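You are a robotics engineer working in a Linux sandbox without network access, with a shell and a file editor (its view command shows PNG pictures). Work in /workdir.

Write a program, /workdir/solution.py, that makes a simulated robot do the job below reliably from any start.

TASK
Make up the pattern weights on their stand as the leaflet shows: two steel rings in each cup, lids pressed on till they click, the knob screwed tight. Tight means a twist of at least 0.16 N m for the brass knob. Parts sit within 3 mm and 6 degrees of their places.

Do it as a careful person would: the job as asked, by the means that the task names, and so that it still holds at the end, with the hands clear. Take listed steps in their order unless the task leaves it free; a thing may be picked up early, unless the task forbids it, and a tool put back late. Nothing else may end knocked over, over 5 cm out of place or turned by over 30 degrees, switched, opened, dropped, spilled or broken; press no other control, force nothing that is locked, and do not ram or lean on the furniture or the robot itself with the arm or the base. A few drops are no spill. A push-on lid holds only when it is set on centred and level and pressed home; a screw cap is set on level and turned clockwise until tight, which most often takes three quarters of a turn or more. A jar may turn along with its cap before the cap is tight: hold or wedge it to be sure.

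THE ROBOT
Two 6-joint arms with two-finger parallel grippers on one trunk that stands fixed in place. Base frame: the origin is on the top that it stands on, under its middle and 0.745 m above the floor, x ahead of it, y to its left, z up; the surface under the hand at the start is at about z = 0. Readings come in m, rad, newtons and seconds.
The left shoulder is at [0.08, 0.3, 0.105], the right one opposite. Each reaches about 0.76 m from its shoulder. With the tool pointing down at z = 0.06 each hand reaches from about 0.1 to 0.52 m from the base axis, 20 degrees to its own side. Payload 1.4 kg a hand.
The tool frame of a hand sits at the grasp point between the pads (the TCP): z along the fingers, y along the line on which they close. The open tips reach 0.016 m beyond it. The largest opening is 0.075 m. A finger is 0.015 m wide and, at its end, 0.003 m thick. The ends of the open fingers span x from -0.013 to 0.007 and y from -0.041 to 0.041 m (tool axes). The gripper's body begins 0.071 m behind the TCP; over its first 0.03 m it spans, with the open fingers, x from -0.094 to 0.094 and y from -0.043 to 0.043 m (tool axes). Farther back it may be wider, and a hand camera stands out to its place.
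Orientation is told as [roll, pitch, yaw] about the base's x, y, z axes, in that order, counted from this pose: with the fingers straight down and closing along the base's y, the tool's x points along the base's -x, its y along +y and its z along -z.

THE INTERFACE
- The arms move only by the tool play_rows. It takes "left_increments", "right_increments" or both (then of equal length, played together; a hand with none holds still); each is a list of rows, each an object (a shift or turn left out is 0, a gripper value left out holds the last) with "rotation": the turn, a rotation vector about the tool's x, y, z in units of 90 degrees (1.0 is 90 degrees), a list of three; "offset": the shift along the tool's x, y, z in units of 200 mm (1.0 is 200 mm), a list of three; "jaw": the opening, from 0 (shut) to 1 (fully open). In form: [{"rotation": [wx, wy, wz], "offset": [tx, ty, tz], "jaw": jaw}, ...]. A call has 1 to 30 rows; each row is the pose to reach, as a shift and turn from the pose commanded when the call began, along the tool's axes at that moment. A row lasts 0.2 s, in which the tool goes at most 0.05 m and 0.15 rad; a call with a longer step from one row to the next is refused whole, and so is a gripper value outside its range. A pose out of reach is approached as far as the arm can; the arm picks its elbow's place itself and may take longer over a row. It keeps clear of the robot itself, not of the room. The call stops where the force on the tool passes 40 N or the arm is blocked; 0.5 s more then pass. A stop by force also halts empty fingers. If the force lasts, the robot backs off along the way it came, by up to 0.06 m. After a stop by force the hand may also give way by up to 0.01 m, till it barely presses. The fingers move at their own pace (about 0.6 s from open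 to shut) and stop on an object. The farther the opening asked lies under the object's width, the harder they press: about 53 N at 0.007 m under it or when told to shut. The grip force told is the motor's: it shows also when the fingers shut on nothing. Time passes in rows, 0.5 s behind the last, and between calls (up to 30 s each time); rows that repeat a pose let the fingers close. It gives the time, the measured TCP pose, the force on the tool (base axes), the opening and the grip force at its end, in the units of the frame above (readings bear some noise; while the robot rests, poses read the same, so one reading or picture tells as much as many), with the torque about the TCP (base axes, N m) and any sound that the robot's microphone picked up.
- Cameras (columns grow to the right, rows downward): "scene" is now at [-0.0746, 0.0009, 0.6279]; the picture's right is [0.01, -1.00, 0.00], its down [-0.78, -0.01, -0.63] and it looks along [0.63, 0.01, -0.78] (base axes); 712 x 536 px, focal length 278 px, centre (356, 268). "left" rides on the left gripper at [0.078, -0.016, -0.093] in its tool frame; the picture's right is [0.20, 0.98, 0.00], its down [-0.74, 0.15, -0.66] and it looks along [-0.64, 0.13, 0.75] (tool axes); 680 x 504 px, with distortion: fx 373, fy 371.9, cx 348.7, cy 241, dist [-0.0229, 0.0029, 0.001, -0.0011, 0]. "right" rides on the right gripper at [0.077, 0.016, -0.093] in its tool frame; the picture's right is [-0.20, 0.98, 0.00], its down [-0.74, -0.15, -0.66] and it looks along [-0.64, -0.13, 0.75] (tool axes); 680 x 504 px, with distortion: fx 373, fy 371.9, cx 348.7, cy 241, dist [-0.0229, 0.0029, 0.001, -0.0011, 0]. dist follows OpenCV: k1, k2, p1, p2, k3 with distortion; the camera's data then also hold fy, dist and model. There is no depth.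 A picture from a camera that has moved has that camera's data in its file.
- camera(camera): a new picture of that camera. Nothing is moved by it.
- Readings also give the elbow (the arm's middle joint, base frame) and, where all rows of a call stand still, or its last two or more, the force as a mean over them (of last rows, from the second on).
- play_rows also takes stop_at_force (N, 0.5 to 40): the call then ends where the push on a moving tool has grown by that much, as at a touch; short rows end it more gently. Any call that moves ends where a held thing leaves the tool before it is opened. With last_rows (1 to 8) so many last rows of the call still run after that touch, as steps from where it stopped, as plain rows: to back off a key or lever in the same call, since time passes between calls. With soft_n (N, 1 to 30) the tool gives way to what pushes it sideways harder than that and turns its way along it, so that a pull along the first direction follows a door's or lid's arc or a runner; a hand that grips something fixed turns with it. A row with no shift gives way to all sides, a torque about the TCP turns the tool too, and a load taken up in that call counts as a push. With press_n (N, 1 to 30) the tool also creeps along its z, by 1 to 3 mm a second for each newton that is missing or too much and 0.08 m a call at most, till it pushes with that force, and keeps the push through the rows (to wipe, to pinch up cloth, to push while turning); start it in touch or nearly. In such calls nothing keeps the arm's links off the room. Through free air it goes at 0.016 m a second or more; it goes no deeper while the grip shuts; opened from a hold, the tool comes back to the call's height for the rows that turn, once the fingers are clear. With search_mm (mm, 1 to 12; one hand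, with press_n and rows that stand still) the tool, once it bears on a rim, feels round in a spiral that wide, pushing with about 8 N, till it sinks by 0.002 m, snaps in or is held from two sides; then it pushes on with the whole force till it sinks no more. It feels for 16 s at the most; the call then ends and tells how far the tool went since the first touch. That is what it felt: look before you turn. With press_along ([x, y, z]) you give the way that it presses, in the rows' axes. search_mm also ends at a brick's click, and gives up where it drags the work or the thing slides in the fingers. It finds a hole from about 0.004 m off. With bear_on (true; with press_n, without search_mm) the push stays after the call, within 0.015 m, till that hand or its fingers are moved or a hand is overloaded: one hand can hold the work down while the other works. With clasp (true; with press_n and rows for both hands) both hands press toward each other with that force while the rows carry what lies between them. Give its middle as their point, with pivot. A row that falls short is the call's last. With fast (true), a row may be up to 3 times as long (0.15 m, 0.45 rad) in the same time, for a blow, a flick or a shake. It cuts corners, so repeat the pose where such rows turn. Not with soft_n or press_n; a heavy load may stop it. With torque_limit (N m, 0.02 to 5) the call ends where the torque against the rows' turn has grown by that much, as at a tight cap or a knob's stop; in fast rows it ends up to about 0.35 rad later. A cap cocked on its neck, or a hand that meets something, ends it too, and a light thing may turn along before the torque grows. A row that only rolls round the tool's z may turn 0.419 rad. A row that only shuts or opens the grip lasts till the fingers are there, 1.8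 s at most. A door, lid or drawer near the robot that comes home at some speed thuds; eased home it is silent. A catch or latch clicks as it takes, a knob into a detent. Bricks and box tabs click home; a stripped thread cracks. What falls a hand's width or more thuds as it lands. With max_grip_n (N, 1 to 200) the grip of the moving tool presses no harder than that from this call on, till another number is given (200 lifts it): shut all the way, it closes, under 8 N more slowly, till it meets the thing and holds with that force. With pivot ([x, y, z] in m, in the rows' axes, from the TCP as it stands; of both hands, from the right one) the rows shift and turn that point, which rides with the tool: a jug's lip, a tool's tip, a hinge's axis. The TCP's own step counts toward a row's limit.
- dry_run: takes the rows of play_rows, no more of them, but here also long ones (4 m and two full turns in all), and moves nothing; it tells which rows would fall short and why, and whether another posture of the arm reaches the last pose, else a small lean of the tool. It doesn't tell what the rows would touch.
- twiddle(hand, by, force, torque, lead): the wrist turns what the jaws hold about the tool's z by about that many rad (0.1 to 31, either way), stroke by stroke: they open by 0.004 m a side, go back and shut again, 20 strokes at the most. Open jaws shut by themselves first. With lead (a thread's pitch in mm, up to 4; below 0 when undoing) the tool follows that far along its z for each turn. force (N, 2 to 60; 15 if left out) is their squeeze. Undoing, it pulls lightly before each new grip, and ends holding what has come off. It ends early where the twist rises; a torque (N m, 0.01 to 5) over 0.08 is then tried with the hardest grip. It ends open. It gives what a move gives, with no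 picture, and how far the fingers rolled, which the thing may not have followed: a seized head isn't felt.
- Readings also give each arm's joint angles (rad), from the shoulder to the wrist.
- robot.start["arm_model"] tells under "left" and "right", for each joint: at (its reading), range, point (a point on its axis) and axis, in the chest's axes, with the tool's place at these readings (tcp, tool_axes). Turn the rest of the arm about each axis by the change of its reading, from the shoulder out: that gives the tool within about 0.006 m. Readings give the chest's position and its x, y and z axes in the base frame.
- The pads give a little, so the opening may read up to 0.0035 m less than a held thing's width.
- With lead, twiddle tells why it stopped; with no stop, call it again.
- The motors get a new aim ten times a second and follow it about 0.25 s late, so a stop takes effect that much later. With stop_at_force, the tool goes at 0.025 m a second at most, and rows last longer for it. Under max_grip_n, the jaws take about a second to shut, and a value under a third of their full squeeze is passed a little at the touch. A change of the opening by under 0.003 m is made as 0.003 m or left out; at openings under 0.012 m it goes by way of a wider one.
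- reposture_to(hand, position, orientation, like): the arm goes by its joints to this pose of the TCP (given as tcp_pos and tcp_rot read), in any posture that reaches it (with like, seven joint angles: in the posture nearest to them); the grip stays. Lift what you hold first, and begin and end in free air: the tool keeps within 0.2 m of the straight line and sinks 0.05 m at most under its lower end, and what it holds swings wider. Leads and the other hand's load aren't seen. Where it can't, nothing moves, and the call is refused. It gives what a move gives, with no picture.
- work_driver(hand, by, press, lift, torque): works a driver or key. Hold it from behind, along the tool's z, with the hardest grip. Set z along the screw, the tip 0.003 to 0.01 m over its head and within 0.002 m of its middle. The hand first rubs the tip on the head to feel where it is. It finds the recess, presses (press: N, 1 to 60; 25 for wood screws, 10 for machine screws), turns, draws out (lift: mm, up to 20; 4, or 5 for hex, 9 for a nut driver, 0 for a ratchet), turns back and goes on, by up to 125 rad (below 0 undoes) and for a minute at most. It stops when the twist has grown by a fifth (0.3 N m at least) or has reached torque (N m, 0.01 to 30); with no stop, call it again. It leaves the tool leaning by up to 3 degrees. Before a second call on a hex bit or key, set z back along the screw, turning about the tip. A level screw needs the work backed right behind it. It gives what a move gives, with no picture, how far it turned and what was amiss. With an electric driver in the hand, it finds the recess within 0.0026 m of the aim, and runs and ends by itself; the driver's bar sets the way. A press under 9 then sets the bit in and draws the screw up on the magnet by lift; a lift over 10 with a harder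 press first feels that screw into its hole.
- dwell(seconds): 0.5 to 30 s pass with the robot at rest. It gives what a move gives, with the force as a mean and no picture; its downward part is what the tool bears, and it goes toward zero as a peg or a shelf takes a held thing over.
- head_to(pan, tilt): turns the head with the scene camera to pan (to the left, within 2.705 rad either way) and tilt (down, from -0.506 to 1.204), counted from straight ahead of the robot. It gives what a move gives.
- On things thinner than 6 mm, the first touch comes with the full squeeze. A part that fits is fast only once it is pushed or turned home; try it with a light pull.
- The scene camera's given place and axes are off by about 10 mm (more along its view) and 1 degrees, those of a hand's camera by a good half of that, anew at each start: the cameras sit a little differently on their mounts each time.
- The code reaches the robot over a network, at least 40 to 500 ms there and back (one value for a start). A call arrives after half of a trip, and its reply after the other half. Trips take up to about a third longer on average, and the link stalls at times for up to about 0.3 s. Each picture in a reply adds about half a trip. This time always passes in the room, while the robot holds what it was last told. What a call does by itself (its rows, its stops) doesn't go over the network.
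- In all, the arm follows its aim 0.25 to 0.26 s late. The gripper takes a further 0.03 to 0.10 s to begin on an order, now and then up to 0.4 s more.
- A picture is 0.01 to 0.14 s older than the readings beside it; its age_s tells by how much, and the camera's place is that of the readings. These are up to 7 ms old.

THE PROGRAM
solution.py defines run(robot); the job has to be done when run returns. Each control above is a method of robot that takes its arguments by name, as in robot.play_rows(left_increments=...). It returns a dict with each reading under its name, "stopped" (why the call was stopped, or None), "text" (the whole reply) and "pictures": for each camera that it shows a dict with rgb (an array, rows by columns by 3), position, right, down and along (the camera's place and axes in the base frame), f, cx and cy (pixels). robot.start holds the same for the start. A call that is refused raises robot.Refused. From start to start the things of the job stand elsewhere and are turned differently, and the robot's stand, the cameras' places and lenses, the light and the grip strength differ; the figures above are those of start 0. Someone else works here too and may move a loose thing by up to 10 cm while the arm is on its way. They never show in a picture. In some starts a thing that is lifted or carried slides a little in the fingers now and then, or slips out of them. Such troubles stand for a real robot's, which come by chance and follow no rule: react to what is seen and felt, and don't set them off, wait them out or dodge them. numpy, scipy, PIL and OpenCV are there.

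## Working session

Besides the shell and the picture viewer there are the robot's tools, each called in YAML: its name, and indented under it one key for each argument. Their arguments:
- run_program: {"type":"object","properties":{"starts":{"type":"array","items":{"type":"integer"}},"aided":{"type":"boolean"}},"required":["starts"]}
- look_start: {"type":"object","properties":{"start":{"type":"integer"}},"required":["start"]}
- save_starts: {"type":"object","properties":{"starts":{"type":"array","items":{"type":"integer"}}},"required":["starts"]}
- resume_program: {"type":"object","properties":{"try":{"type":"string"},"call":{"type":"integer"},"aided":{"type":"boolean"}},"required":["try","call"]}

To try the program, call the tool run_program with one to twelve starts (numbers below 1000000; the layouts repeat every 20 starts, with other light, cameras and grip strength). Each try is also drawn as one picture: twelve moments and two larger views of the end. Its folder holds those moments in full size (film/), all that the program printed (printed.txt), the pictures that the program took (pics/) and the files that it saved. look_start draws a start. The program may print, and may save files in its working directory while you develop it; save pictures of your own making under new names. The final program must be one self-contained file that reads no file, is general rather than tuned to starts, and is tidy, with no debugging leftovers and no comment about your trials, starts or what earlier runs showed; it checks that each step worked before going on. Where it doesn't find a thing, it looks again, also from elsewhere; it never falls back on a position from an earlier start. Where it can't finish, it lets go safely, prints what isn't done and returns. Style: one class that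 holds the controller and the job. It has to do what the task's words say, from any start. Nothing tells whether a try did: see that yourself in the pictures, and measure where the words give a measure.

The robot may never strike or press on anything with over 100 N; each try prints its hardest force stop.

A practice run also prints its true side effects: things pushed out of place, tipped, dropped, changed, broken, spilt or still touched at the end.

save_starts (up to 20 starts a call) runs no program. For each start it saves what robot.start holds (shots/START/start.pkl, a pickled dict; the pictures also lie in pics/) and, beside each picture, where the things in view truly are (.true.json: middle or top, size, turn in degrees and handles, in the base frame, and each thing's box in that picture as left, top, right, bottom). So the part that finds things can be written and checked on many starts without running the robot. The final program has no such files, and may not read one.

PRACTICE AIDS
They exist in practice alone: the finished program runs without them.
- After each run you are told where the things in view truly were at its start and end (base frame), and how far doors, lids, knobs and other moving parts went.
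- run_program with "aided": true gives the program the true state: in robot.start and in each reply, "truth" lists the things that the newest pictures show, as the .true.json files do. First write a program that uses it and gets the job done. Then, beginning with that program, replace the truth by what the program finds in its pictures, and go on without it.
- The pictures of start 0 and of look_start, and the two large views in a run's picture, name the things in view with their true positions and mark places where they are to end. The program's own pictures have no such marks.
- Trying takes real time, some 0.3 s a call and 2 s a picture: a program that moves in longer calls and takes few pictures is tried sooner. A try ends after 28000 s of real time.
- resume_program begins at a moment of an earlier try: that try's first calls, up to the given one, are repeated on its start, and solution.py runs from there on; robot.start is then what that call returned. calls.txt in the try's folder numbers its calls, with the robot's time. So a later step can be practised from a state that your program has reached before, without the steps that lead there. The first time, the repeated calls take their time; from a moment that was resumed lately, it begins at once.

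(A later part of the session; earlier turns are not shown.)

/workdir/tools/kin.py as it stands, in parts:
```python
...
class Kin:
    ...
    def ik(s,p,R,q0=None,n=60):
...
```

View /workdir/runs/004_start17/film.png

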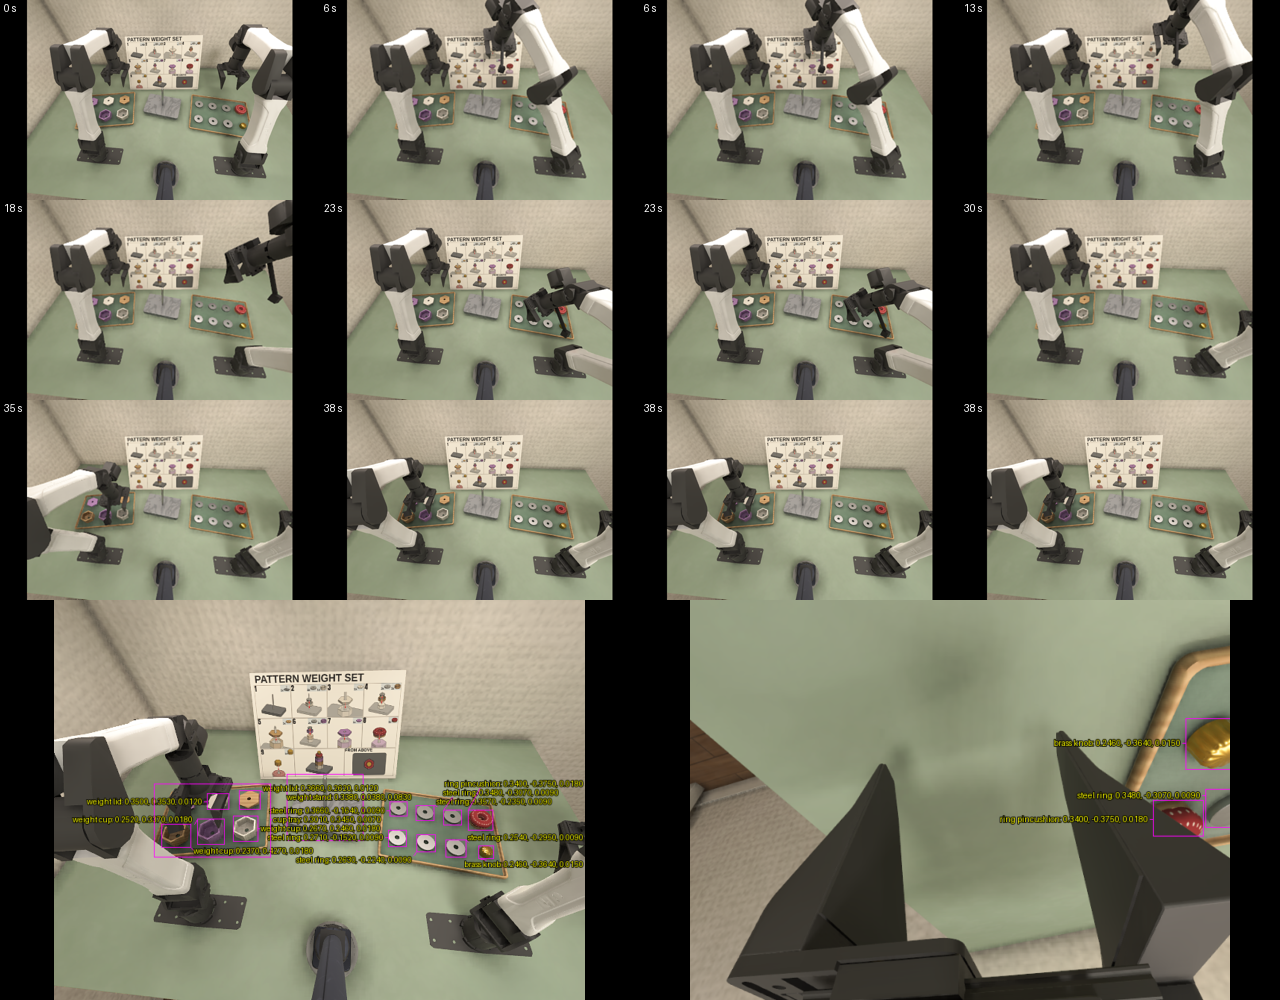

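```bash
cd /workdir; cat > tools/tile.py <<'E'
import sys,cv2,numpy as np
def tile(files,out,cols=2,rot=True,scale=1.0):
    ims=[]
    for f in files:
        im=cv2.imread(f) if isinstance(f,str) else f
        if rot and isinstance(f,str) and 'scene' not in f: im=im[::-1,::-1].copy()
        im=cv2.resize(im,(int(680*scale),int(504*scale)),interpolation=cv2.INTER_AREA)
        if isinstance(f,str): cv2.putText(im,f.split('/')[-1][:-4],(5,15),0,0.5,(0,0,255),1)
        ims.append(im)
    while len(ims)%cols: ims.append(ims[0]*0)
    cv2.imwrite(out,np.vstack([np.hstack(ims[i:i+cols]) for i in range(0,len(ims),cols)]))
if __name__=='__main__':
    d=sys.argv[1]; cols=int(sys.argv[2]); sc=float(sys.argv[3])
    import glob
    fs=[]
    for a in sys.argv[4:]: fs+=sorted(glob.glob(f'/workdir/runs/{d}*/pics/{a}*.png'))
    tile(fs,'/workdir/my/t.png',cols,True,sc)
E
python3 tools/tile.py 004 2 1 003 008 015 030 032 035
```

```text
(no output)
```

View /workdir/my/t.png

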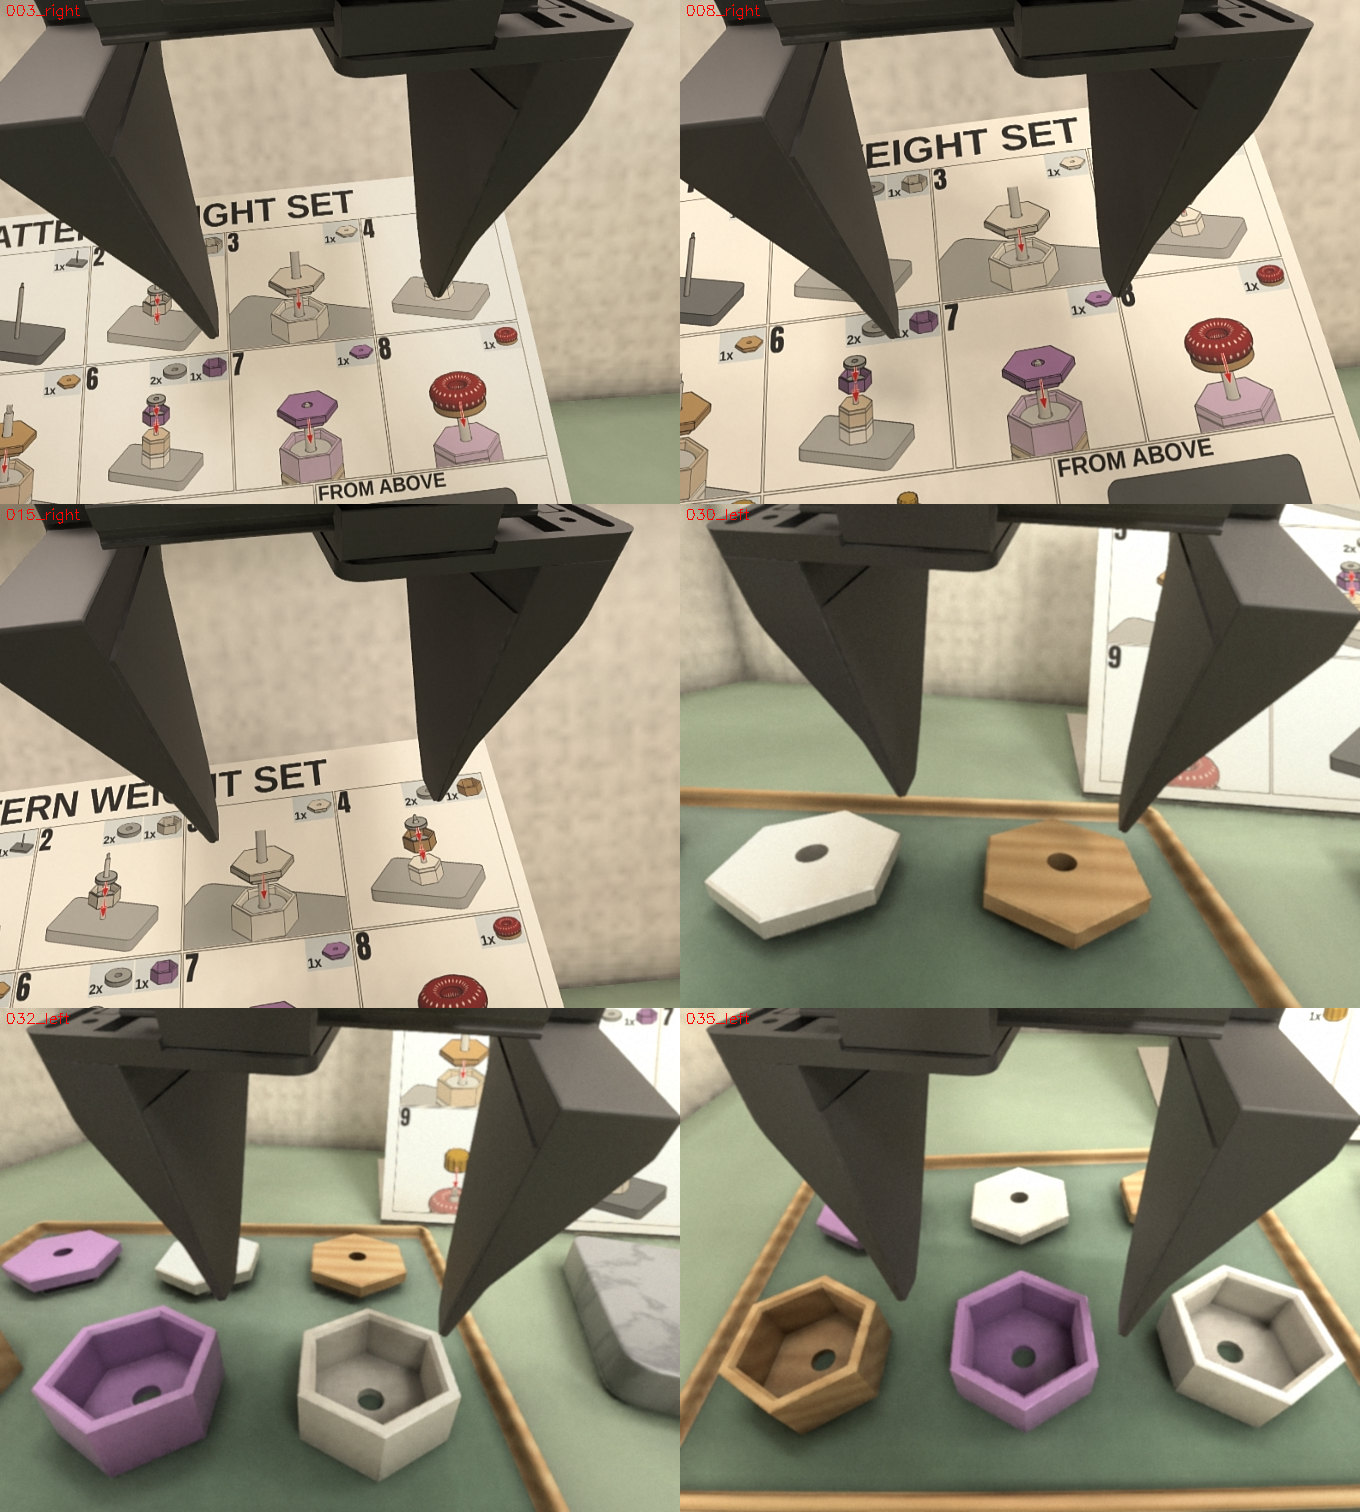

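```bash
cd /workdir; cat > tools/base.py <<'E'
import numpy as np, pickle, os
from scipy.spatial.transform import Rotation as Rot
from kin import Kin
R0=np.diag([-1.,1.,-1.])
def rpy(r): return Rot.from_euler('xyz',r).as_matrix()@R0
def torpy(R): return Rot.from_matrix(R@R0.T).as_euler('xyz')
SH={'left':np.array([0.06,0.3]),'right':np.array([0.06,-0.3])}
def head(h,p): return np.arctan2(p[1]-SH[h][1],p[0]-SH[h][0])
def ori(h,p,pitch,dy=0,roll=0): return rpy([roll,-pitch,head(h,p)+dy])
class B:
    def __init__(s,robot):
        s.r=robot; s.last=robot.start; s.log=[('start',robot.start)]
        s.cmd={h:s.pose(h) for h in('left','right')}
        s.kin={h:Kin(robot.start,h) for h in('left','right')}
    def pose(s,h): return np.array(s.last[h+'_tcp_pos']),rpy(s.last[h+'_tcp_rot'])
    def rows(s,h,p,R,jaw=None,step=0.04,rstep=0.13,hold=0):
        p0,Rc=s.cmd[h]
        d=Rc.T@(np.array(p)-p0); w=Rot.from_matrix(Rc.T@R).as_rotvec()
        n=max(1,int(np.ceil(max(np.linalg.norm(d)/step,np.linalg.norm(w)/rstep))))
        rows=[]
        for i in list(range(1,n+1))+[n]*hold:
            r={'offset':list(d*i/n/0.2),'rotation':list(w*i/n/(np.pi/2))}
            if jaw is not None: r['jaw']=jaw
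            rows.append(r)
        return rows
    def go(s,h,p,R,jaw=None,step=0.04,hold=0,show=True,**kw):
        p=np.array(p,float)
        q,e,m=s.kin[h].ik(p,R,s.last[h+'_joint angles'])
        if e>1e-3 or m.min()<0.02:
            print('UNREACHABLE',h,p,np.round(q,2),e,np.round(m,2)); return None
        rows=s.rows(h,p,R,jaw,step,hold=hold)
        s.last=s.r.play_rows(**{h+'_increments':rows},**kw)
        s.cmd[h]=(p,R)
        s.note('go')
        q,Q=s.pose(h)
        extra=[l for l in s.last['text'].split('\n')[17:-3] if 'allow a turn' not in l]
        if show:
            print(h[0],np.round(p,4),np.round(torpy(R),2),'e',np.round((q-p)*1e3,1),np.round(np.degrees(Rot.from_matrix(Q@R.T).as_rotvec()),1),'F',s.last[h+'_force'],'op',s.last[h+'_opening'],s.last[h+'_gripper_force'],s.last['stopped'] or '',extra or '')
        if s.last['stopped'] or any('reach' in l for l in extra): s.cmd[h]=s.pose(h)
        return s.last
    def at(s,h,p,pitch,dy=0,roll=0,**kw): return s.go(h,p,ori(h,p,pitch,dy,roll),**kw)
    def note(s,k): s.log.append((k,s.last))
    def cam(s,c):
        s.last2=s.r.camera(camera=c); s.last2['state']=s.last; s.log.append(('cam',s.last2)); return s.last2['pictures'][c]
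    def save(s): pickle.dump(s.log,open('log.pkl','wb'))
E
python3 - <<'E'
import sys; sys.path.insert(0,'/workdir/tools')
from kin import *
st=pickle.load(open('/workdir/shots/17/start.pkl','rb'))
k=Kin(st,'right')
print(k.ik(np.array([0.42,-0.03,0.27]),rpy([0,-0.6,0.2])))
E
cat > solution.py <<'E'
import sys,os; sys.path.insert(0,'/workdir/tools')
from base import *
def run(robot):
    b=B(robot)
    T=robot.start['truth']
    S=np.array([t for t in T if t['name']=='weight stand'][0]['centre'])
    for h in('right','left'):
        a=head(h,S); u=np.array([np.cos(a),np.sin(a),0])
        def P(back,z): return np.r_[S[:2],z]-u*back
        b.at(h,P(0.12,0.17),0.3); b.cam(h)
        b.at(h,P(0.06,0.13),0.2); b.cam(h)
        b.at(h,P(0.04,0.10),0.4); b.cam(h)
        b.at(h,P(0.04,0.20),0.7); b.cam(h)
        b.at(h,P(0.0,0.20),0.7); b.cam(h)
        b.at(h,P(0.0,0.16),0.7); b.cam(h); b.cam('scene')
        if h=='left': b.cam('right')
        b.at(h,P(0.0,0.21),0.7)
        b.at(h,P(0.15,0.15),0.7)
        if h=='right':
            b.at(h,[0.34,-0.375,0.06],0.4); b.cam(h)
            b.at(h,[0.24,-0.364,0.05],0.4); b.cam(h)
            b.at(h,[0.24,-0.364,0.08],0.0); b.cam(h)
            b.at(h,[0.26,-0.224,0.05],0.6); b.cam(h)
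            b.at(h,P(0.18,0.15),0.6)
    b.save()
E
```

```text
(array([0.70604647, 0.71612542, 0.        , 0.24030985, 1.64037993,
       1.84799071, 0.42782642]), np.float64(0.0014305938563255456), array([ 2.31337353,  1.34336458,  0.20539985, -0.10448993,  1.25869929,
        1.63166358]))
```

run_program:
  starts: [17]
  aided: true

```text
start 17: the program ran to its end; ended at 50 s after 40 calls; force stops 0; side effects: none; picture: runs/005_start17/film.png
truly, at the start (base frame, m): weight stand middle [0.338, 0.038, 0.083], turned -100.0 degrees; weight cup middle [0.267, 0.246, 0.018], turned -81.0 degrees; steel ring middle [0.271, -0.152, 0.009], turned -97.0 degrees; steel ring middle [0.366, -0.164, 0.009], turned -97.0 degrees; steel ring middle [0.263, -0.224, 0.009], turned -97.0 degrees; steel ring middle [0.357, -0.235, 0.009], turned -97.0 degrees; weight cup middle [0.252, 0.337, 0.018], turned -81.0 degrees; steel ring middle [0.254, -0.295, 0.009], turned -97.0 degrees; steel ring middle [0.348, -0.307, 0.009], turned -97.0 degrees; ring pincushion middle [0.34, -0.375, 0.018], turned -97.0 degrees; weight lid middle [0.35, 0.353, 0.012], turned -81.0 degrees; weight lid middle [0.366, 0.262, 0.012], turned -81.0 degrees; weight lid middle [0.335, 0.444, 0.012], turned -81.0 degrees; brass knob middle [0.246, -0.364, 0.015], turned -97.0 degrees; cup tray middle [0.301, 0.345, 0.007], turned -81.0 degrees; ring tray middle [0.308, -0.263, 0.007], turned -97.0 degrees
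truly, at the end (base frame, m): weight stand middle [0.338, 0.038, 0.083], turned -100.0 degrees; weight cup middle [0.267, 0.246, 0.018], turned -81.0 degrees; steel ring middle [0.271, -0.152, 0.009], turned -97.0 degrees; steel ring middle [0.366, -0.164, 0.009], turned -97.0 degrees; weight cup middle [0.237, 0.427, 0.018], turned -81.0 degrees; steel ring middle [0.263, -0.224, 0.009], turned -97.0 degrees; steel ring middle [0.357, -0.235, 0.009], turned -97.0 degrees; weight cup middle [0.252, 0.337, 0.018], turned -81.0 degrees; steel ring middle [0.254, -0.295, 0.009], turned -97.0 degrees; steel ring middle [0.348, -0.307, 0.009], turned -97.0 degrees; ring pincushion middle [0.34, -0.375, 0.018], turned -97.0 degrees; weight lid middle [0.35, 0.353, 0.012], turned -81.0 degrees; weight lid middle [0.335, 0.444, 0.012], turned -81.0 degrees; brass knob middle [0.246, -0.364, 0.015], turned -97.0 degrees; ring tray middle [0.308, -0.263, 0.007], turned -97.0 degrees; cup tray middle [0.301, 0.345, 0.007], turned -81.0 degrees
0.0752 0.1  
r [0.3126 0.0071 0.1   ] [-0.   -0.4   0.88] e [-0.3 -1.1 -2.2] [-0.6  0.6 -0.1] F [2.2, 1.8, 1.0] op 0.0752 0.1  
r [0.3126 0.0071 0.2   ] [ 0.   -0.7   0.88] e [-0.1 -2.9 -3.9] [-1.1  0.6 -0.2] F [0.7, 1.8, 2.2] op 0.0752 0.0  
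r [0.338 0.038 0.2  ] [-0.   -0.7   0.88] e [ 0.6 -3.1  1.9] [ 0.3 -0.5 -0. ] F [-1.5, -3.0, -1.8] op 0.0752 0.0  
r [0.338 0.038 0.16 ] [-0.   -0.7   0.88] e [ 0.5 -2.5  1.4] [-0.4  0.1 -0. ] F [1.8, 1.8, 1.1] op 0.0752 0.1  
r [0.338 0.038 0.21 ] [-0.   -0.7   0.88] e [ 0.7 -3.6  3.7] [ 0.5 -0.7 -0. ] F [-1.8, -1.5, -2.1] op 0.0752 0.1  
r [ 0.2427 -0.0778  0.15  ] [ 0.   -0.7   0.88] e [-1.1 -1.9  0.2] [-1.   0.5 -0.4] F [0.5, 1.3, 1.1] op 0.0752 0.0  
r [ 0.34  -0.375  0.06 ] [ 0.   -0.4  -0.26] e [-4.5  3.4 -1.7] [0.3 0.5 1. ] F [0.5, -0.9, -0.3] op 0.0752 0.1  
r [ 0.24  -0.364  0.05 ] [-0.   -0.4  -0.34] e [16.8 -1.   2.2] [-0.1 -0.3  1.5] F [1.4, -0.1, 0.9] op 0.0752 0.1  ["right hand out of reach, approached as far as the arm can: row 3 (row 3: the arm would meet the robot's body; short by 0.013 m and 0.017 rad)"]
r [ 0.24  -0.364  0.08 ] [ 0.    0.   -0.34] e [-4.7 -0.4 -2.6] [-0.4 -0.  -0.8] F [-1.9, 1.1, -1.0] op 0.0752 0.1  
r [ 0.26  -0.224  0.05 ] [ 0.   -0.6   0.36] e [-12.3 -60.3  12.7] [  0.   15.8 -18.1] F [1.9, 0.2, 1.7] op 0.0752 0.0  ["right hand out of reach, approached as far as the arm can: row 5 (row 5: the arm would meet the robot's body; short by 0.007 m and 0.035 rad)"]
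r [ 0.2237 -0.101   0.15  ] [-0.   -0.6   0.88] e [-5.2 -3.5 -5.2] [-0.4  0.2  0.2] F [0.3, 0.2, 1.1] op 0.0752 0.1  
l [0.2507 0.1203 0.17  ] [ 0.   -0.3  -0.76] e [-0.5 -0.8 -0.7] [ 0.1  0.9 -0.2] F [0.9, 0.3, -1.3] op 0.0752 0.1  
l [0.2943 0.0792 0.13  ] [ 0.   -0.2  -0.76] e [-1.6  1.2  0.7] [-0.6  0.3 -0.2] F [-1.6, 1.7, -1.3] op 0.0752 0.0  
l [0.3089 0.0654 0.1   ] [ 0.   -0.4  -0.76] e [-0.1 -0.2 -1.7] [ 0.4  0.9 -0.1] F [0.3, 0.2, 0.5] op 0.0752 0.0  
l [0.3089 0.0654 0.2   ] [-0.   -0.7  -0.76] e [-1.9  2.3 -7.7] [ 1.1  1.3 -0.1] F [0.9, 0.8, 1.0] op 0.0752 0.0  
l [0.338 0.038 0.2  ] [-0.   -0.7  -0.76] e [-3.7  3.6 -2.1] [ 0.3  0.5 -0.2] F [-1.9, 1.4, -1.7] op 0.0752 0.1  
l [0.338 0.038 0.16 ] [-0.   -0.7  -0.76] e [-0.9  0.6  2.2] [ 0.1  0.3 -0.2] F [-0.6, -0.4, 0.4] op 0.0752 0.1  
l [0.338 0.038 0.21 ] [-0.   -0.7  -0.76] e [-0.9  0.5  0.5] [-0.4 -0.2 -0.3] F [-1.8, 0.8, -2.3] op 0.0752 0.1  
l [0.2288 0.1409 0.15  ] [-0.   -0.7  -0.76] e [ 2.1 -3.2  2.6] [-0.4 -0.2  0.1] F [0.8, -1.1, 1.7] op 0.0752 0.0
```

```bash
cd /workdir; ls runs/005_start17/pics/*.png | xargs -n1 basename | tr '\n' ' '; python3 - <<'E'
import sys,glob; sys.path.insert(0,'tools')
from tile import tile
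fs=sorted(glob.glob('runs/005_start17/pics/*right.png'))[1:]
print(fs)
tile(fs[:6],'my/t.png',2); tile(fs[6:],'my/t2.png',2)
E
```

```text
000_left.png 000_right.png 000_scene.png 002_right.png 004_right.png 007_right.png 009_right.png 012_right.png 014_right.png 015_scene.png 020_right.png 022_right.png 024_right.png 027_right.png 031_left.png 033_left.png 036_left.png 038_left.png 040_left.png 043_left.png 044_scene.png 045_right.png ['runs/005_start17/pics/002_right.png', 'runs/005_start17/pics/004_right.png', 'runs/005_start17/pics/007_right.png', 'runs/005_start17/pics/009_right.png', 'runs/005_start17/pics/012_right.png', 'runs/005_start17/pics/014_right.png', 'runs/005_start17/pics/020_right.png', 'runs/005_start17/pics/022_right.png', 'runs/005_start17/pics/024_right.png', 'runs/005_start17/pics/027_right.png', 'runs/005_start17/pics/045_right.png']
```

View /workdir/my/t.png

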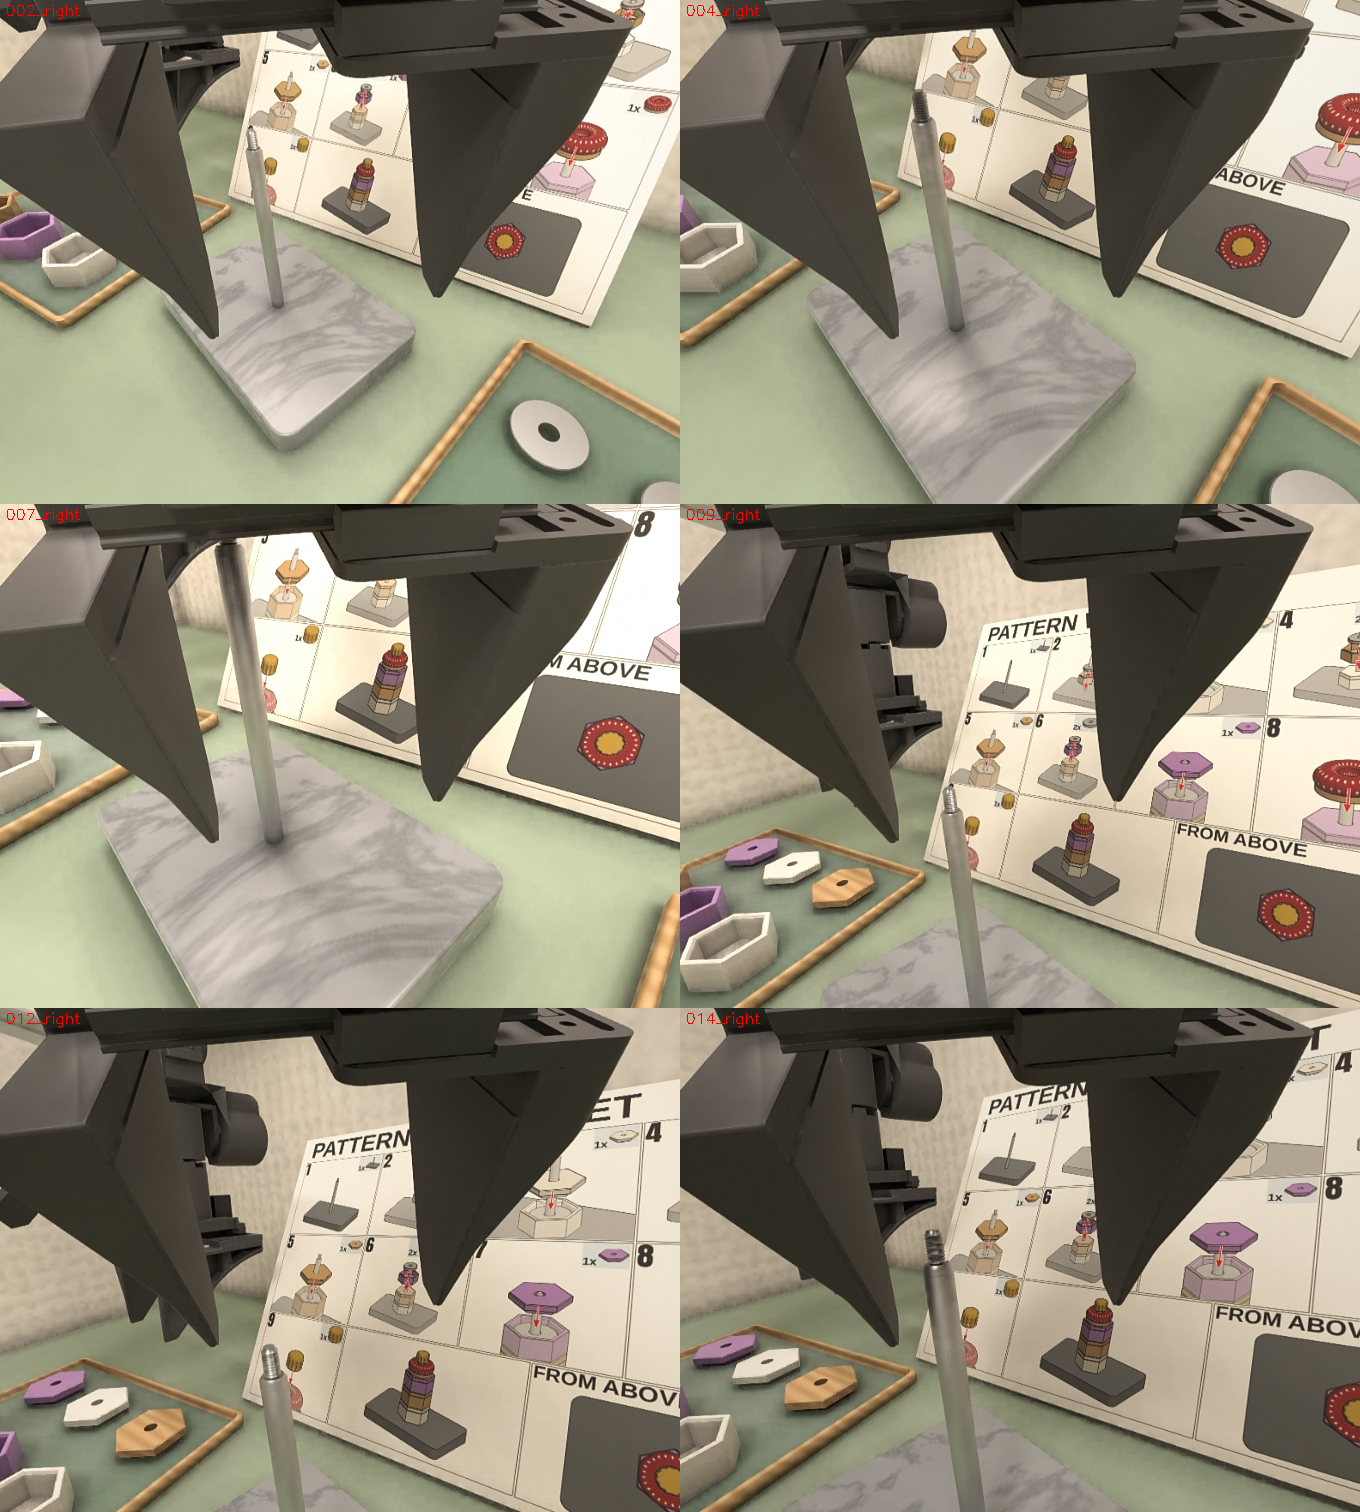

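View /workdir/my/t2.png

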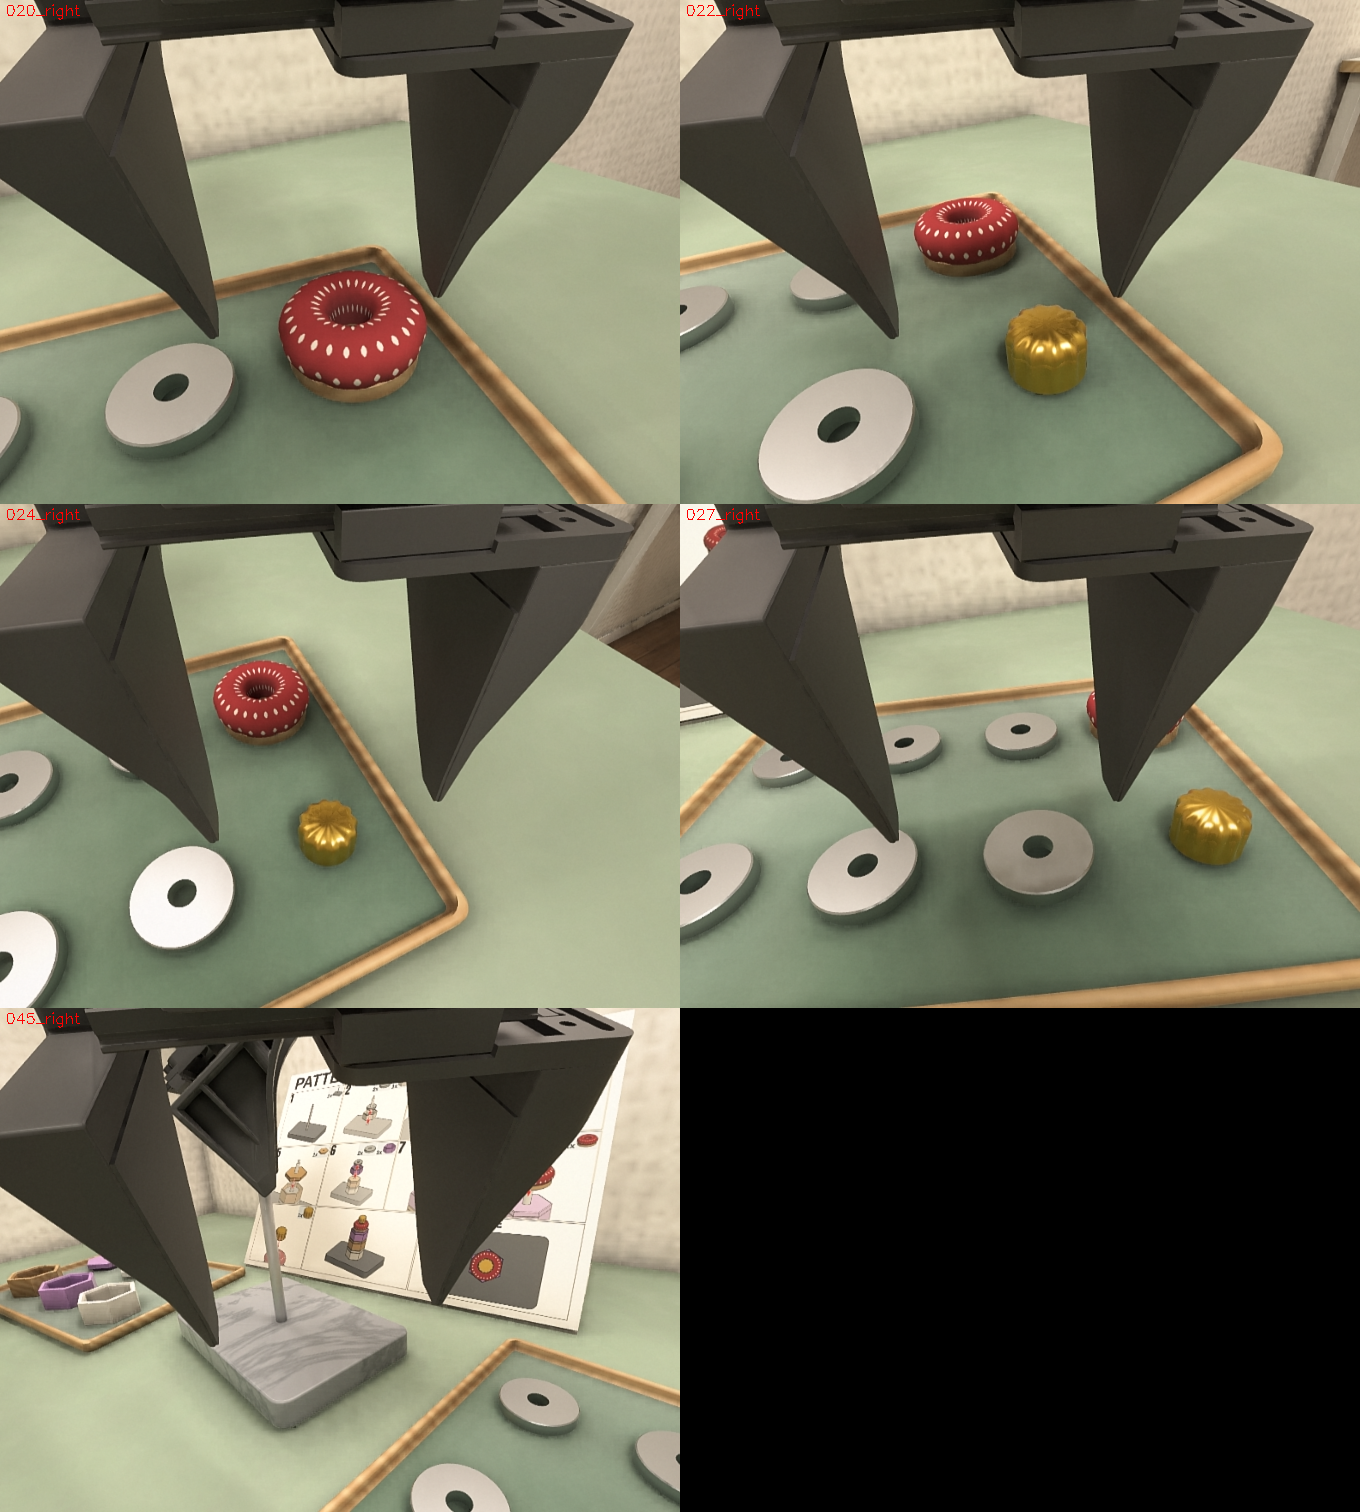

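```bash
cd /workdir
cat > tools/vis.py <<'E'
import numpy as np, cv2
from scipy.spatial.transform import Rotation as Rot
def rv(w): return Rot.from_rotvec(w).as_matrix()
def rz(a): return rv([0,0,a])
class View:
    def __init__(s,pic):
        s.rgb=pic['rgb']; s.f=np.array([pic['f'],pic.get('fy',pic['f'])]); s.c=np.array([pic['cx'],pic['cy']])
        s.d=np.array(pic.get('dist',[0]*5),float)
        R=np.array([pic['right'],pic['down'],pic['along']]).T; u,_,v=np.linalg.svd(R); s.R=u@v; s.p=np.array(pic['position'],float)
        s.img=cv2.GaussianBlur(np.sqrt(s.rgb.astype(np.float32)/255),(0,0),0.7)
    def pc(s,P):
        x=P[...,:2]/np.maximum(P[...,2:],1e-3); r2=np.minimum((x**2).sum(-1,keepdims=True),3); k1,k2,p1,p2,k3=s.d
        xy=x[...,:1]*x[...,1:]
        xd=x*(1+k1*r2+k2*r2**2+k3*r2**3)+np.concatenate([2*p1*xy+p2*(r2+2*x[...,:1]**2),p1*(r2+2*x[...,1:]**2)+2*p2*xy],-1)
        return xd*s.f+s.c
    def proj(s,P,R=None,p=None):
        R=s.R if R is None else R; p=s.p if p is None else p
        return s.pc((np.asarray(P)-p)@R)
    def ray(s,uv):
        K=np.array([[s.f[0],0,s.c[0]],[0,s.f[1],s.c[1]],[0,0,1]])
        x=cv2.undistortPoints(np.array(uv,float).reshape(-1,1,2),K,s.d).reshape(-1,2)
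        return np.c_[x,np.ones(len(x))]
def seg(a,b,st=0.002):
    a=np.array(a,float);b=np.array(b,float);L=np.linalg.norm(b-a);n=max(2,int(L/st));t=(np.arange(n)+.5)/n
    return a+np.outer(t,b-a),np.tile((b-a)/L,(n,1))
def circ(r,z,n=48):
    a=np.arange(n)*2*np.pi/n
    return np.c_[r*np.cos(a),r*np.sin(a),np.full(n,z)],np.c_[-np.sin(a),np.cos(a),0*a]
def cat(L): return np.vstack([l[0] for l in L]),np.vstack([l[1] for l in L])
def hexa(af,z):
    a=np.radians(30+60*np.arange(7)); V=np.c_[np.cos(a),np.sin(a)]*af/np.sqrt(3)
    return cat([seg([*V[i],z],[*V[i+1],z],0.003) for i in range(6)])
def place(m,c,yaw): R=rz(yaw); return m[0]@R.T+c,m[1]@R.T
def profile(v,uv,n,L):
    t=np.arange(-L-1,L+1.01,0.5,dtype=np.float32)
    xy=(uv[:,None,:]+n[:,None,:]*t[None,:,None]).astype(np.float32)
    I=cv2.remap(v.img,xy[...,0],xy[...,1],cv2.INTER_LINEAR,borderMode=cv2.BORDER_REPLICATE)
    g=np.linalg.norm(I[:,4:]-I[:,:-4],axis=2)
    return t[2:-2],g
def peaks(v,uv,n,L):
    t,g=profile(v,uv,n,L)
    sc=g*np.exp(-0.5*(t/(0.8*L))**2); sc[:,[0,-1]]=0
    sc[:,1:-1]*=(g[:,1:-1]>=g[:,:-2])&(g[:,1:-1]>=g[:,2:])
    k=np.clip(sc.argmax(1),1,len(t)-2); i=np.arange(len(k))
    a,b,c=g[i,k-1],g[i,k],g[i,k+1]
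    return t[k]+0.5*np.clip(0.5*(a-c)/np.minimum(a-2*b+c,-1e-6),-1,1),b*(sc.max(1)>0)
def fit(v,fn,x0,sig,Ls=(12,8,5,3,2,2),mask=None):
    """fn(x)->(P,T) in camera frame"""
    x=np.array(x0,float);x0=x.copy();sig=np.array(sig,float);H,W=v.rgb.shape[:2]
    for L in Ls:
        P,T=fn(x);uv=v.pc(P);t=v.pc(P+T*1e-4)-uv;n=np.c_[-t[:,1],t[:,0]];n/=np.linalg.norm(n,axis=1,keepdims=True)+1e-12
        ok=(uv[:,0]>3)&(uv[:,0]<W-4)&(uv[:,1]>3)&(uv[:,1]<H-4)&(P[:,2]>0.02)
        if mask is not None: ok&=~mask[np.clip(uv[:,1].astype(int),0,H-1),np.clip(uv[:,0].astype(int),0,W-1)]
        d,g=peaks(v,uv,n,L)
        J=np.stack([((v.pc(fn(x+np.eye(len(x))[j]*sig[j]*1e-3)[0])-uv)*n).sum(1)*1e3 for j in range(len(x))],1)
        w0=ok*np.clip((g-0.015)/0.04,0,1);dx=np.zeros(len(x))
        for it in range(6):
            r=d-J@dx;sc=max(0.35,L*0.5*0.6**it);w=w0/(1+(r/sc)**2)**2
            A=J.T@(J*w[:,None])+np.eye(len(x))
            dx=np.linalg.solve(A,J.T@(w*d)-(x-x0)/sig)
        x=x+dx*sig
    r=d-J@dx
    return x,dict(inl=((abs(r)<0.8)&(w0>0.3)).sum()/max(1,ok.sum()),n=ok.sum(),r=r,w=w,uv=v.pc(fn(x)[0]),ok=ok,sd=np.sqrt(np.diag(np.linalg.inv(A)))*sig,A=A)
def draw(v,infos,scale=1):
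    im=cv2.resize(v.rgb[:,:,::-1],None,fx=scale,fy=scale,interpolation=cv2.INTER_CUBIC)
    for info in infos:
        for u,w,o in zip(info['uv'],info['w'],info['ok']):
            if o: cv2.circle(im,tuple(((u+.5)*scale-.5).round().astype(int).tolist()),0 if scale==1 else 1,(0,255,0) if w>0.3 else (0,0,255),-1)
    return im
def coarse(v,P,T,rad=50,mask=None,blur=1.5):
    g=cv2.GaussianBlur(v.img,(0,0),blur);gx=cv2.Sobel(g,-1,1,0)/8;gy=cv2.Sobel(g,-1,0,1)/8
    uv=v.pc(P);t=v.pc(P+T*1e-4)-uv;n=np.c_[-t[:,1],t[:,0]];n/=np.linalg.norm(n,axis=1,keepdims=True)+1e-12
    H,W=g.shape[:2];S=np.zeros((2*rad+1,2*rad+1),np.float32);maps=[]
    for a in np.arange(8)*np.pi/8:
        m=np.minimum(np.linalg.norm(gx*np.cos(a)+gy*np.sin(a),axis=2),0.04)-0.7*np.minimum(np.linalg.norm(-gx*np.sin(a)+gy*np.cos(a),axis=2),0.04)
        if mask is not None: m[mask]=0
        maps.append(np.pad(m,rad))
    k=np.round(np.arctan2(n[:,1],n[:,0])/(np.pi/8)).astype(int)%8
    for (x,y),kk,z in zip(uv.round().astype(int),k,P[:,2]):
        if 0<=x<W and 0<=y<H and z>0.02: S+=maps[kk][y:y+2*rad+1,x:x+2*rad+1]
    y,x=np.unravel_index(S.argmax(),S.shape)
    return np.array([x-rad,y-rad]),S.max()
E
cat > tools/cal1.py <<'E'
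import sys,pickle; sys.path.insert(0,'/workdir/tools')
from vis import *; from tile import tile
def rrect(a,b,r,z):
    return cat([seg([-a+r,b,z],[a-r,b,z],.004),seg([-a+r,-b,z],[a-r,-b,z],.004),seg([a,-b+r,z],[a,b-r,z],.004),seg([-a,-b+r,z],[-a,b-r,z],.004)])
def world(T,campos):
    L=[]
    for t in T:
        c=np.array(t['centre'])*[1,1,0];y=np.radians(t['yaw']);n=t['name']
        if n=='steel ring': L+=[place(circ(0.022,0.013),c,y),place(circ(0.006,0.013,12),c,y)]
        if n=='weight lid': L+=[place(hexa(0.055,0.019),c,y),place(circ(0.006,0.019,12),c,y)]
        if n=='weight cup': L+=[place(hexa(0.0555,0.032),c,y),place(hexa(0.049,0.032),c,y)]
        if n=='weight stand':
            L+=[place(rrect(.094,.064,.015,0.02),c,y)]
            d=(c-campos)*[1,1,0];d/=np.linalg.norm(d);s=np.array([-d[1],d[0],0])*0.005
            L+=[seg(c+s+[0,0,.025],c+s+[0,0,.148]),seg(c-s+[0,0,.025],c-s+[0,0,.148])]
    return cat(L)
def fmask(v):
    hsv=cv2.cvtColor(v.rgb,cv2.COLOR_RGB2HSV);m=((hsv[...,2]<95)&(hsv[...,1]<60)).astype(np.uint8)
    m=cv2.morphologyEx(m,cv2.MORPH_OPEN,np.ones((7,7)));n,l,st,_=cv2.connectedComponentsWithStats(m)
    m=np.isin(l,[i for i in range(1,n) if st[i,4]>3000]).astype(np.uint8)
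    return cv2.dilate(m,np.ones((9,9)))>0
def solve(v,T):
    P,Tn=world(T,v.p);m=fmask(v)
    def fn(x): R=rv(x[3:])@v.R; return (P-v.p-x[:3])@R,Tn@R
    best=None
    for roll in(-.06,-.03,0,.03,.06):
      for dz in(-.01,0,.01):
        x=np.r_[0,0,dz,v.R[:,2]*roll]
        sh,sc=coarse(v,*fn(x),50,m,2.5)
        if best is None or sc>best[0]: best=(sc,x+np.r_[0,0,0,v.R@[sh[1]/420,-sh[0]/420,0]])
    x,info=fit(v,fn,best[1],[.01]*3+[.05]*3,(14,12,10,8,6,4,3,2,2),m)
    return x,info
if __name__=='__main__':
    log=pickle.load(open(sys.argv[1]+'/log.pkl','rb'))
    T={}
    for k,r in log:
        for t in r.get('truth',[]): T[tuple(t['centre'])]=t
    T=list(T.values());ims=[];out=[]
    for k,r in log:
        if k!='cam' or 'scene' in r['pictures']: continue
        (h,pic),=r['pictures'].items();v=View(pic)
        x,info=solve(v,T)
        print(h,v.p,'dp',np.round(x[:3]*1e3,1),'dw',np.round(np.degrees(x[3:]),2),'in cam',np.round(np.degrees(v.R.T@x[3:]),2),'inl %.2f'%info['inl'],info['n'],np.round(info['sd'][:3]*1e3,1))
        ims.append(draw(v,[info])[::-1,::-1]);out.append((h,r['state'],v.p,v.R,x,info['inl'],info['A']))
    pickle.dump(out,open(sys.argv[1]+'/pnp.pkl','wb'))
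    tile([ims[i] for i in map(int,sys.argv[2:])],'/workdir/my/t.png',2)
E
python3 tools/cal1.py runs/005_start17 0 7 10 14
```

```text
right [ 0.1833 -0.1252  0.234 ] dp [16.2 -8.7  4. ] dw [-5.03  2.41 -0.26] in cam [ 5.01 -1.81 -1.66] inl 0.66 462 [0.5 0.4 0.7]
right [ 0.2272 -0.0732  0.206 ] dp [14.4 -8.7  1.5] dw [-4.86  1.03 -0.75] in cam [ 3.82 -2.64 -1.92] inl 0.51 319 [0.5 0.5 0.6]
right [ 0.2316 -0.0669  0.1546] dp [-4.3 -9.4 18.5] dw [ 0.   -1.36 -6.98] in cam [-1.6  -6.5   2.39] inl 0.35 421 [0.5 0.4 0.9]
right [ 0.2235 -0.0775  0.2193] dp [ 14.    4.3 -16.7] dw [-4.34  1.55 -0.71] in cam [ 3.91 -1.59 -1.98] inl 0.49 525 [0.8 0.5 0.8]
right [ 0.2495 -0.0477  0.2218] dp [ 13.4   2.9 -14.6] dw [-4.47  1.63 -0.82] in cam [ 4.05 -1.68 -2.03] inl 0.53 360 [0.8 0.6 1. ]
right [ 0.2496 -0.0467  0.1834] dp [  7.9   0.1 -11.5] dw [-4.98 -0.68 -0.76] in cam [ 2.67 -1.81 -3.94] inl 0.37 406 [0.8 0.6 0.7]
right [ 0.235  -0.3307  0.115 ] dp [8.6 1.9 4.2] dw [2.08 6.15 0.07] in cam [ 6.44 -0.73 -0.42] inl 0.76 70 [0.7 1.2 1.6]
right [ 0.1584 -0.3169  0.107 ] dp [ 3.4 -1.6 -7.4] dw [5.36 1.28 1.17] in cam [3.79 2.58 3.29] inl 0.23 150 [0.5 0.9 1. ]
right [ 0.1678 -0.3221  0.1697] dp [10.2  4.5  6.2] dw [ 1.23  4.43 -0.07] in cam [ 4.41 -1.01 -0.84] inl 0.63 154 [0.6 1.3 0.9]
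right [ 0.1435 -0.2764  0.1264] dp [-0.1 -2.6 -9. ] dw [ 0.06 -0.15 -0.34] in cam [-0.18 -0.23  0.24] inl 0.27 321 [0.4 0.6 0.5]
left [0.1669 0.177  0.2373] dp [ 5.5  7.8 -1.1] dw [ 3.4  -1.07 -1.78] in cam [1.03 0.44 3.83] inl 0.50 633 [0.6 0.5 0.8]
left [0.2139 0.1333 0.2074] dp [5.4 7.5 1.1] dw [ 3.37 -0.93 -1.99] in cam [1.09 0.52 3.84] inl 0.45 489 [0.5 0.3 0.9]
left [0.2207 0.1264 0.1567] dp [ 6.1  3.1 -3.2] dw [ 4.23 -0.4  -0.35] in cam [1.96 1.58 3.44] inl 0.35 459 [0.3 0.2 0.8]
left [0.2099 0.1367 0.2177] dp [  4.4  -6.9 -13.6] dw [ 3.6  -1.59 -0.1 ] in cam [0.72 0.74 3.8 ] inl 0.38 413 [1.3 0.5 1.4]
left [0.2371 0.1114 0.221 ] dp [  3.5  -6.9 -13.3] dw [ 3.75 -1.71  0.25] in cam [0.67 1.04 3.94] inl 0.43 247 [2.2 0.9 3.7]
left [0.2398 0.1084 0.1849] dp [ 1.1 -2.1 -2.3] dw [ 4.38 -0.44  4.17] in cam [1.55 5.   3.05] inl 0.33 289 [1.  0.6 3. ]
right [ 0.1321 -0.1844  0.1793] dp [ 6.8 -3.6 -7.4] dw [-4.43  1.99 -2.59] in cam [ 4.09 -3.5  -1.15] inl 0.35 882 [0.7 0.3 1.2]
```

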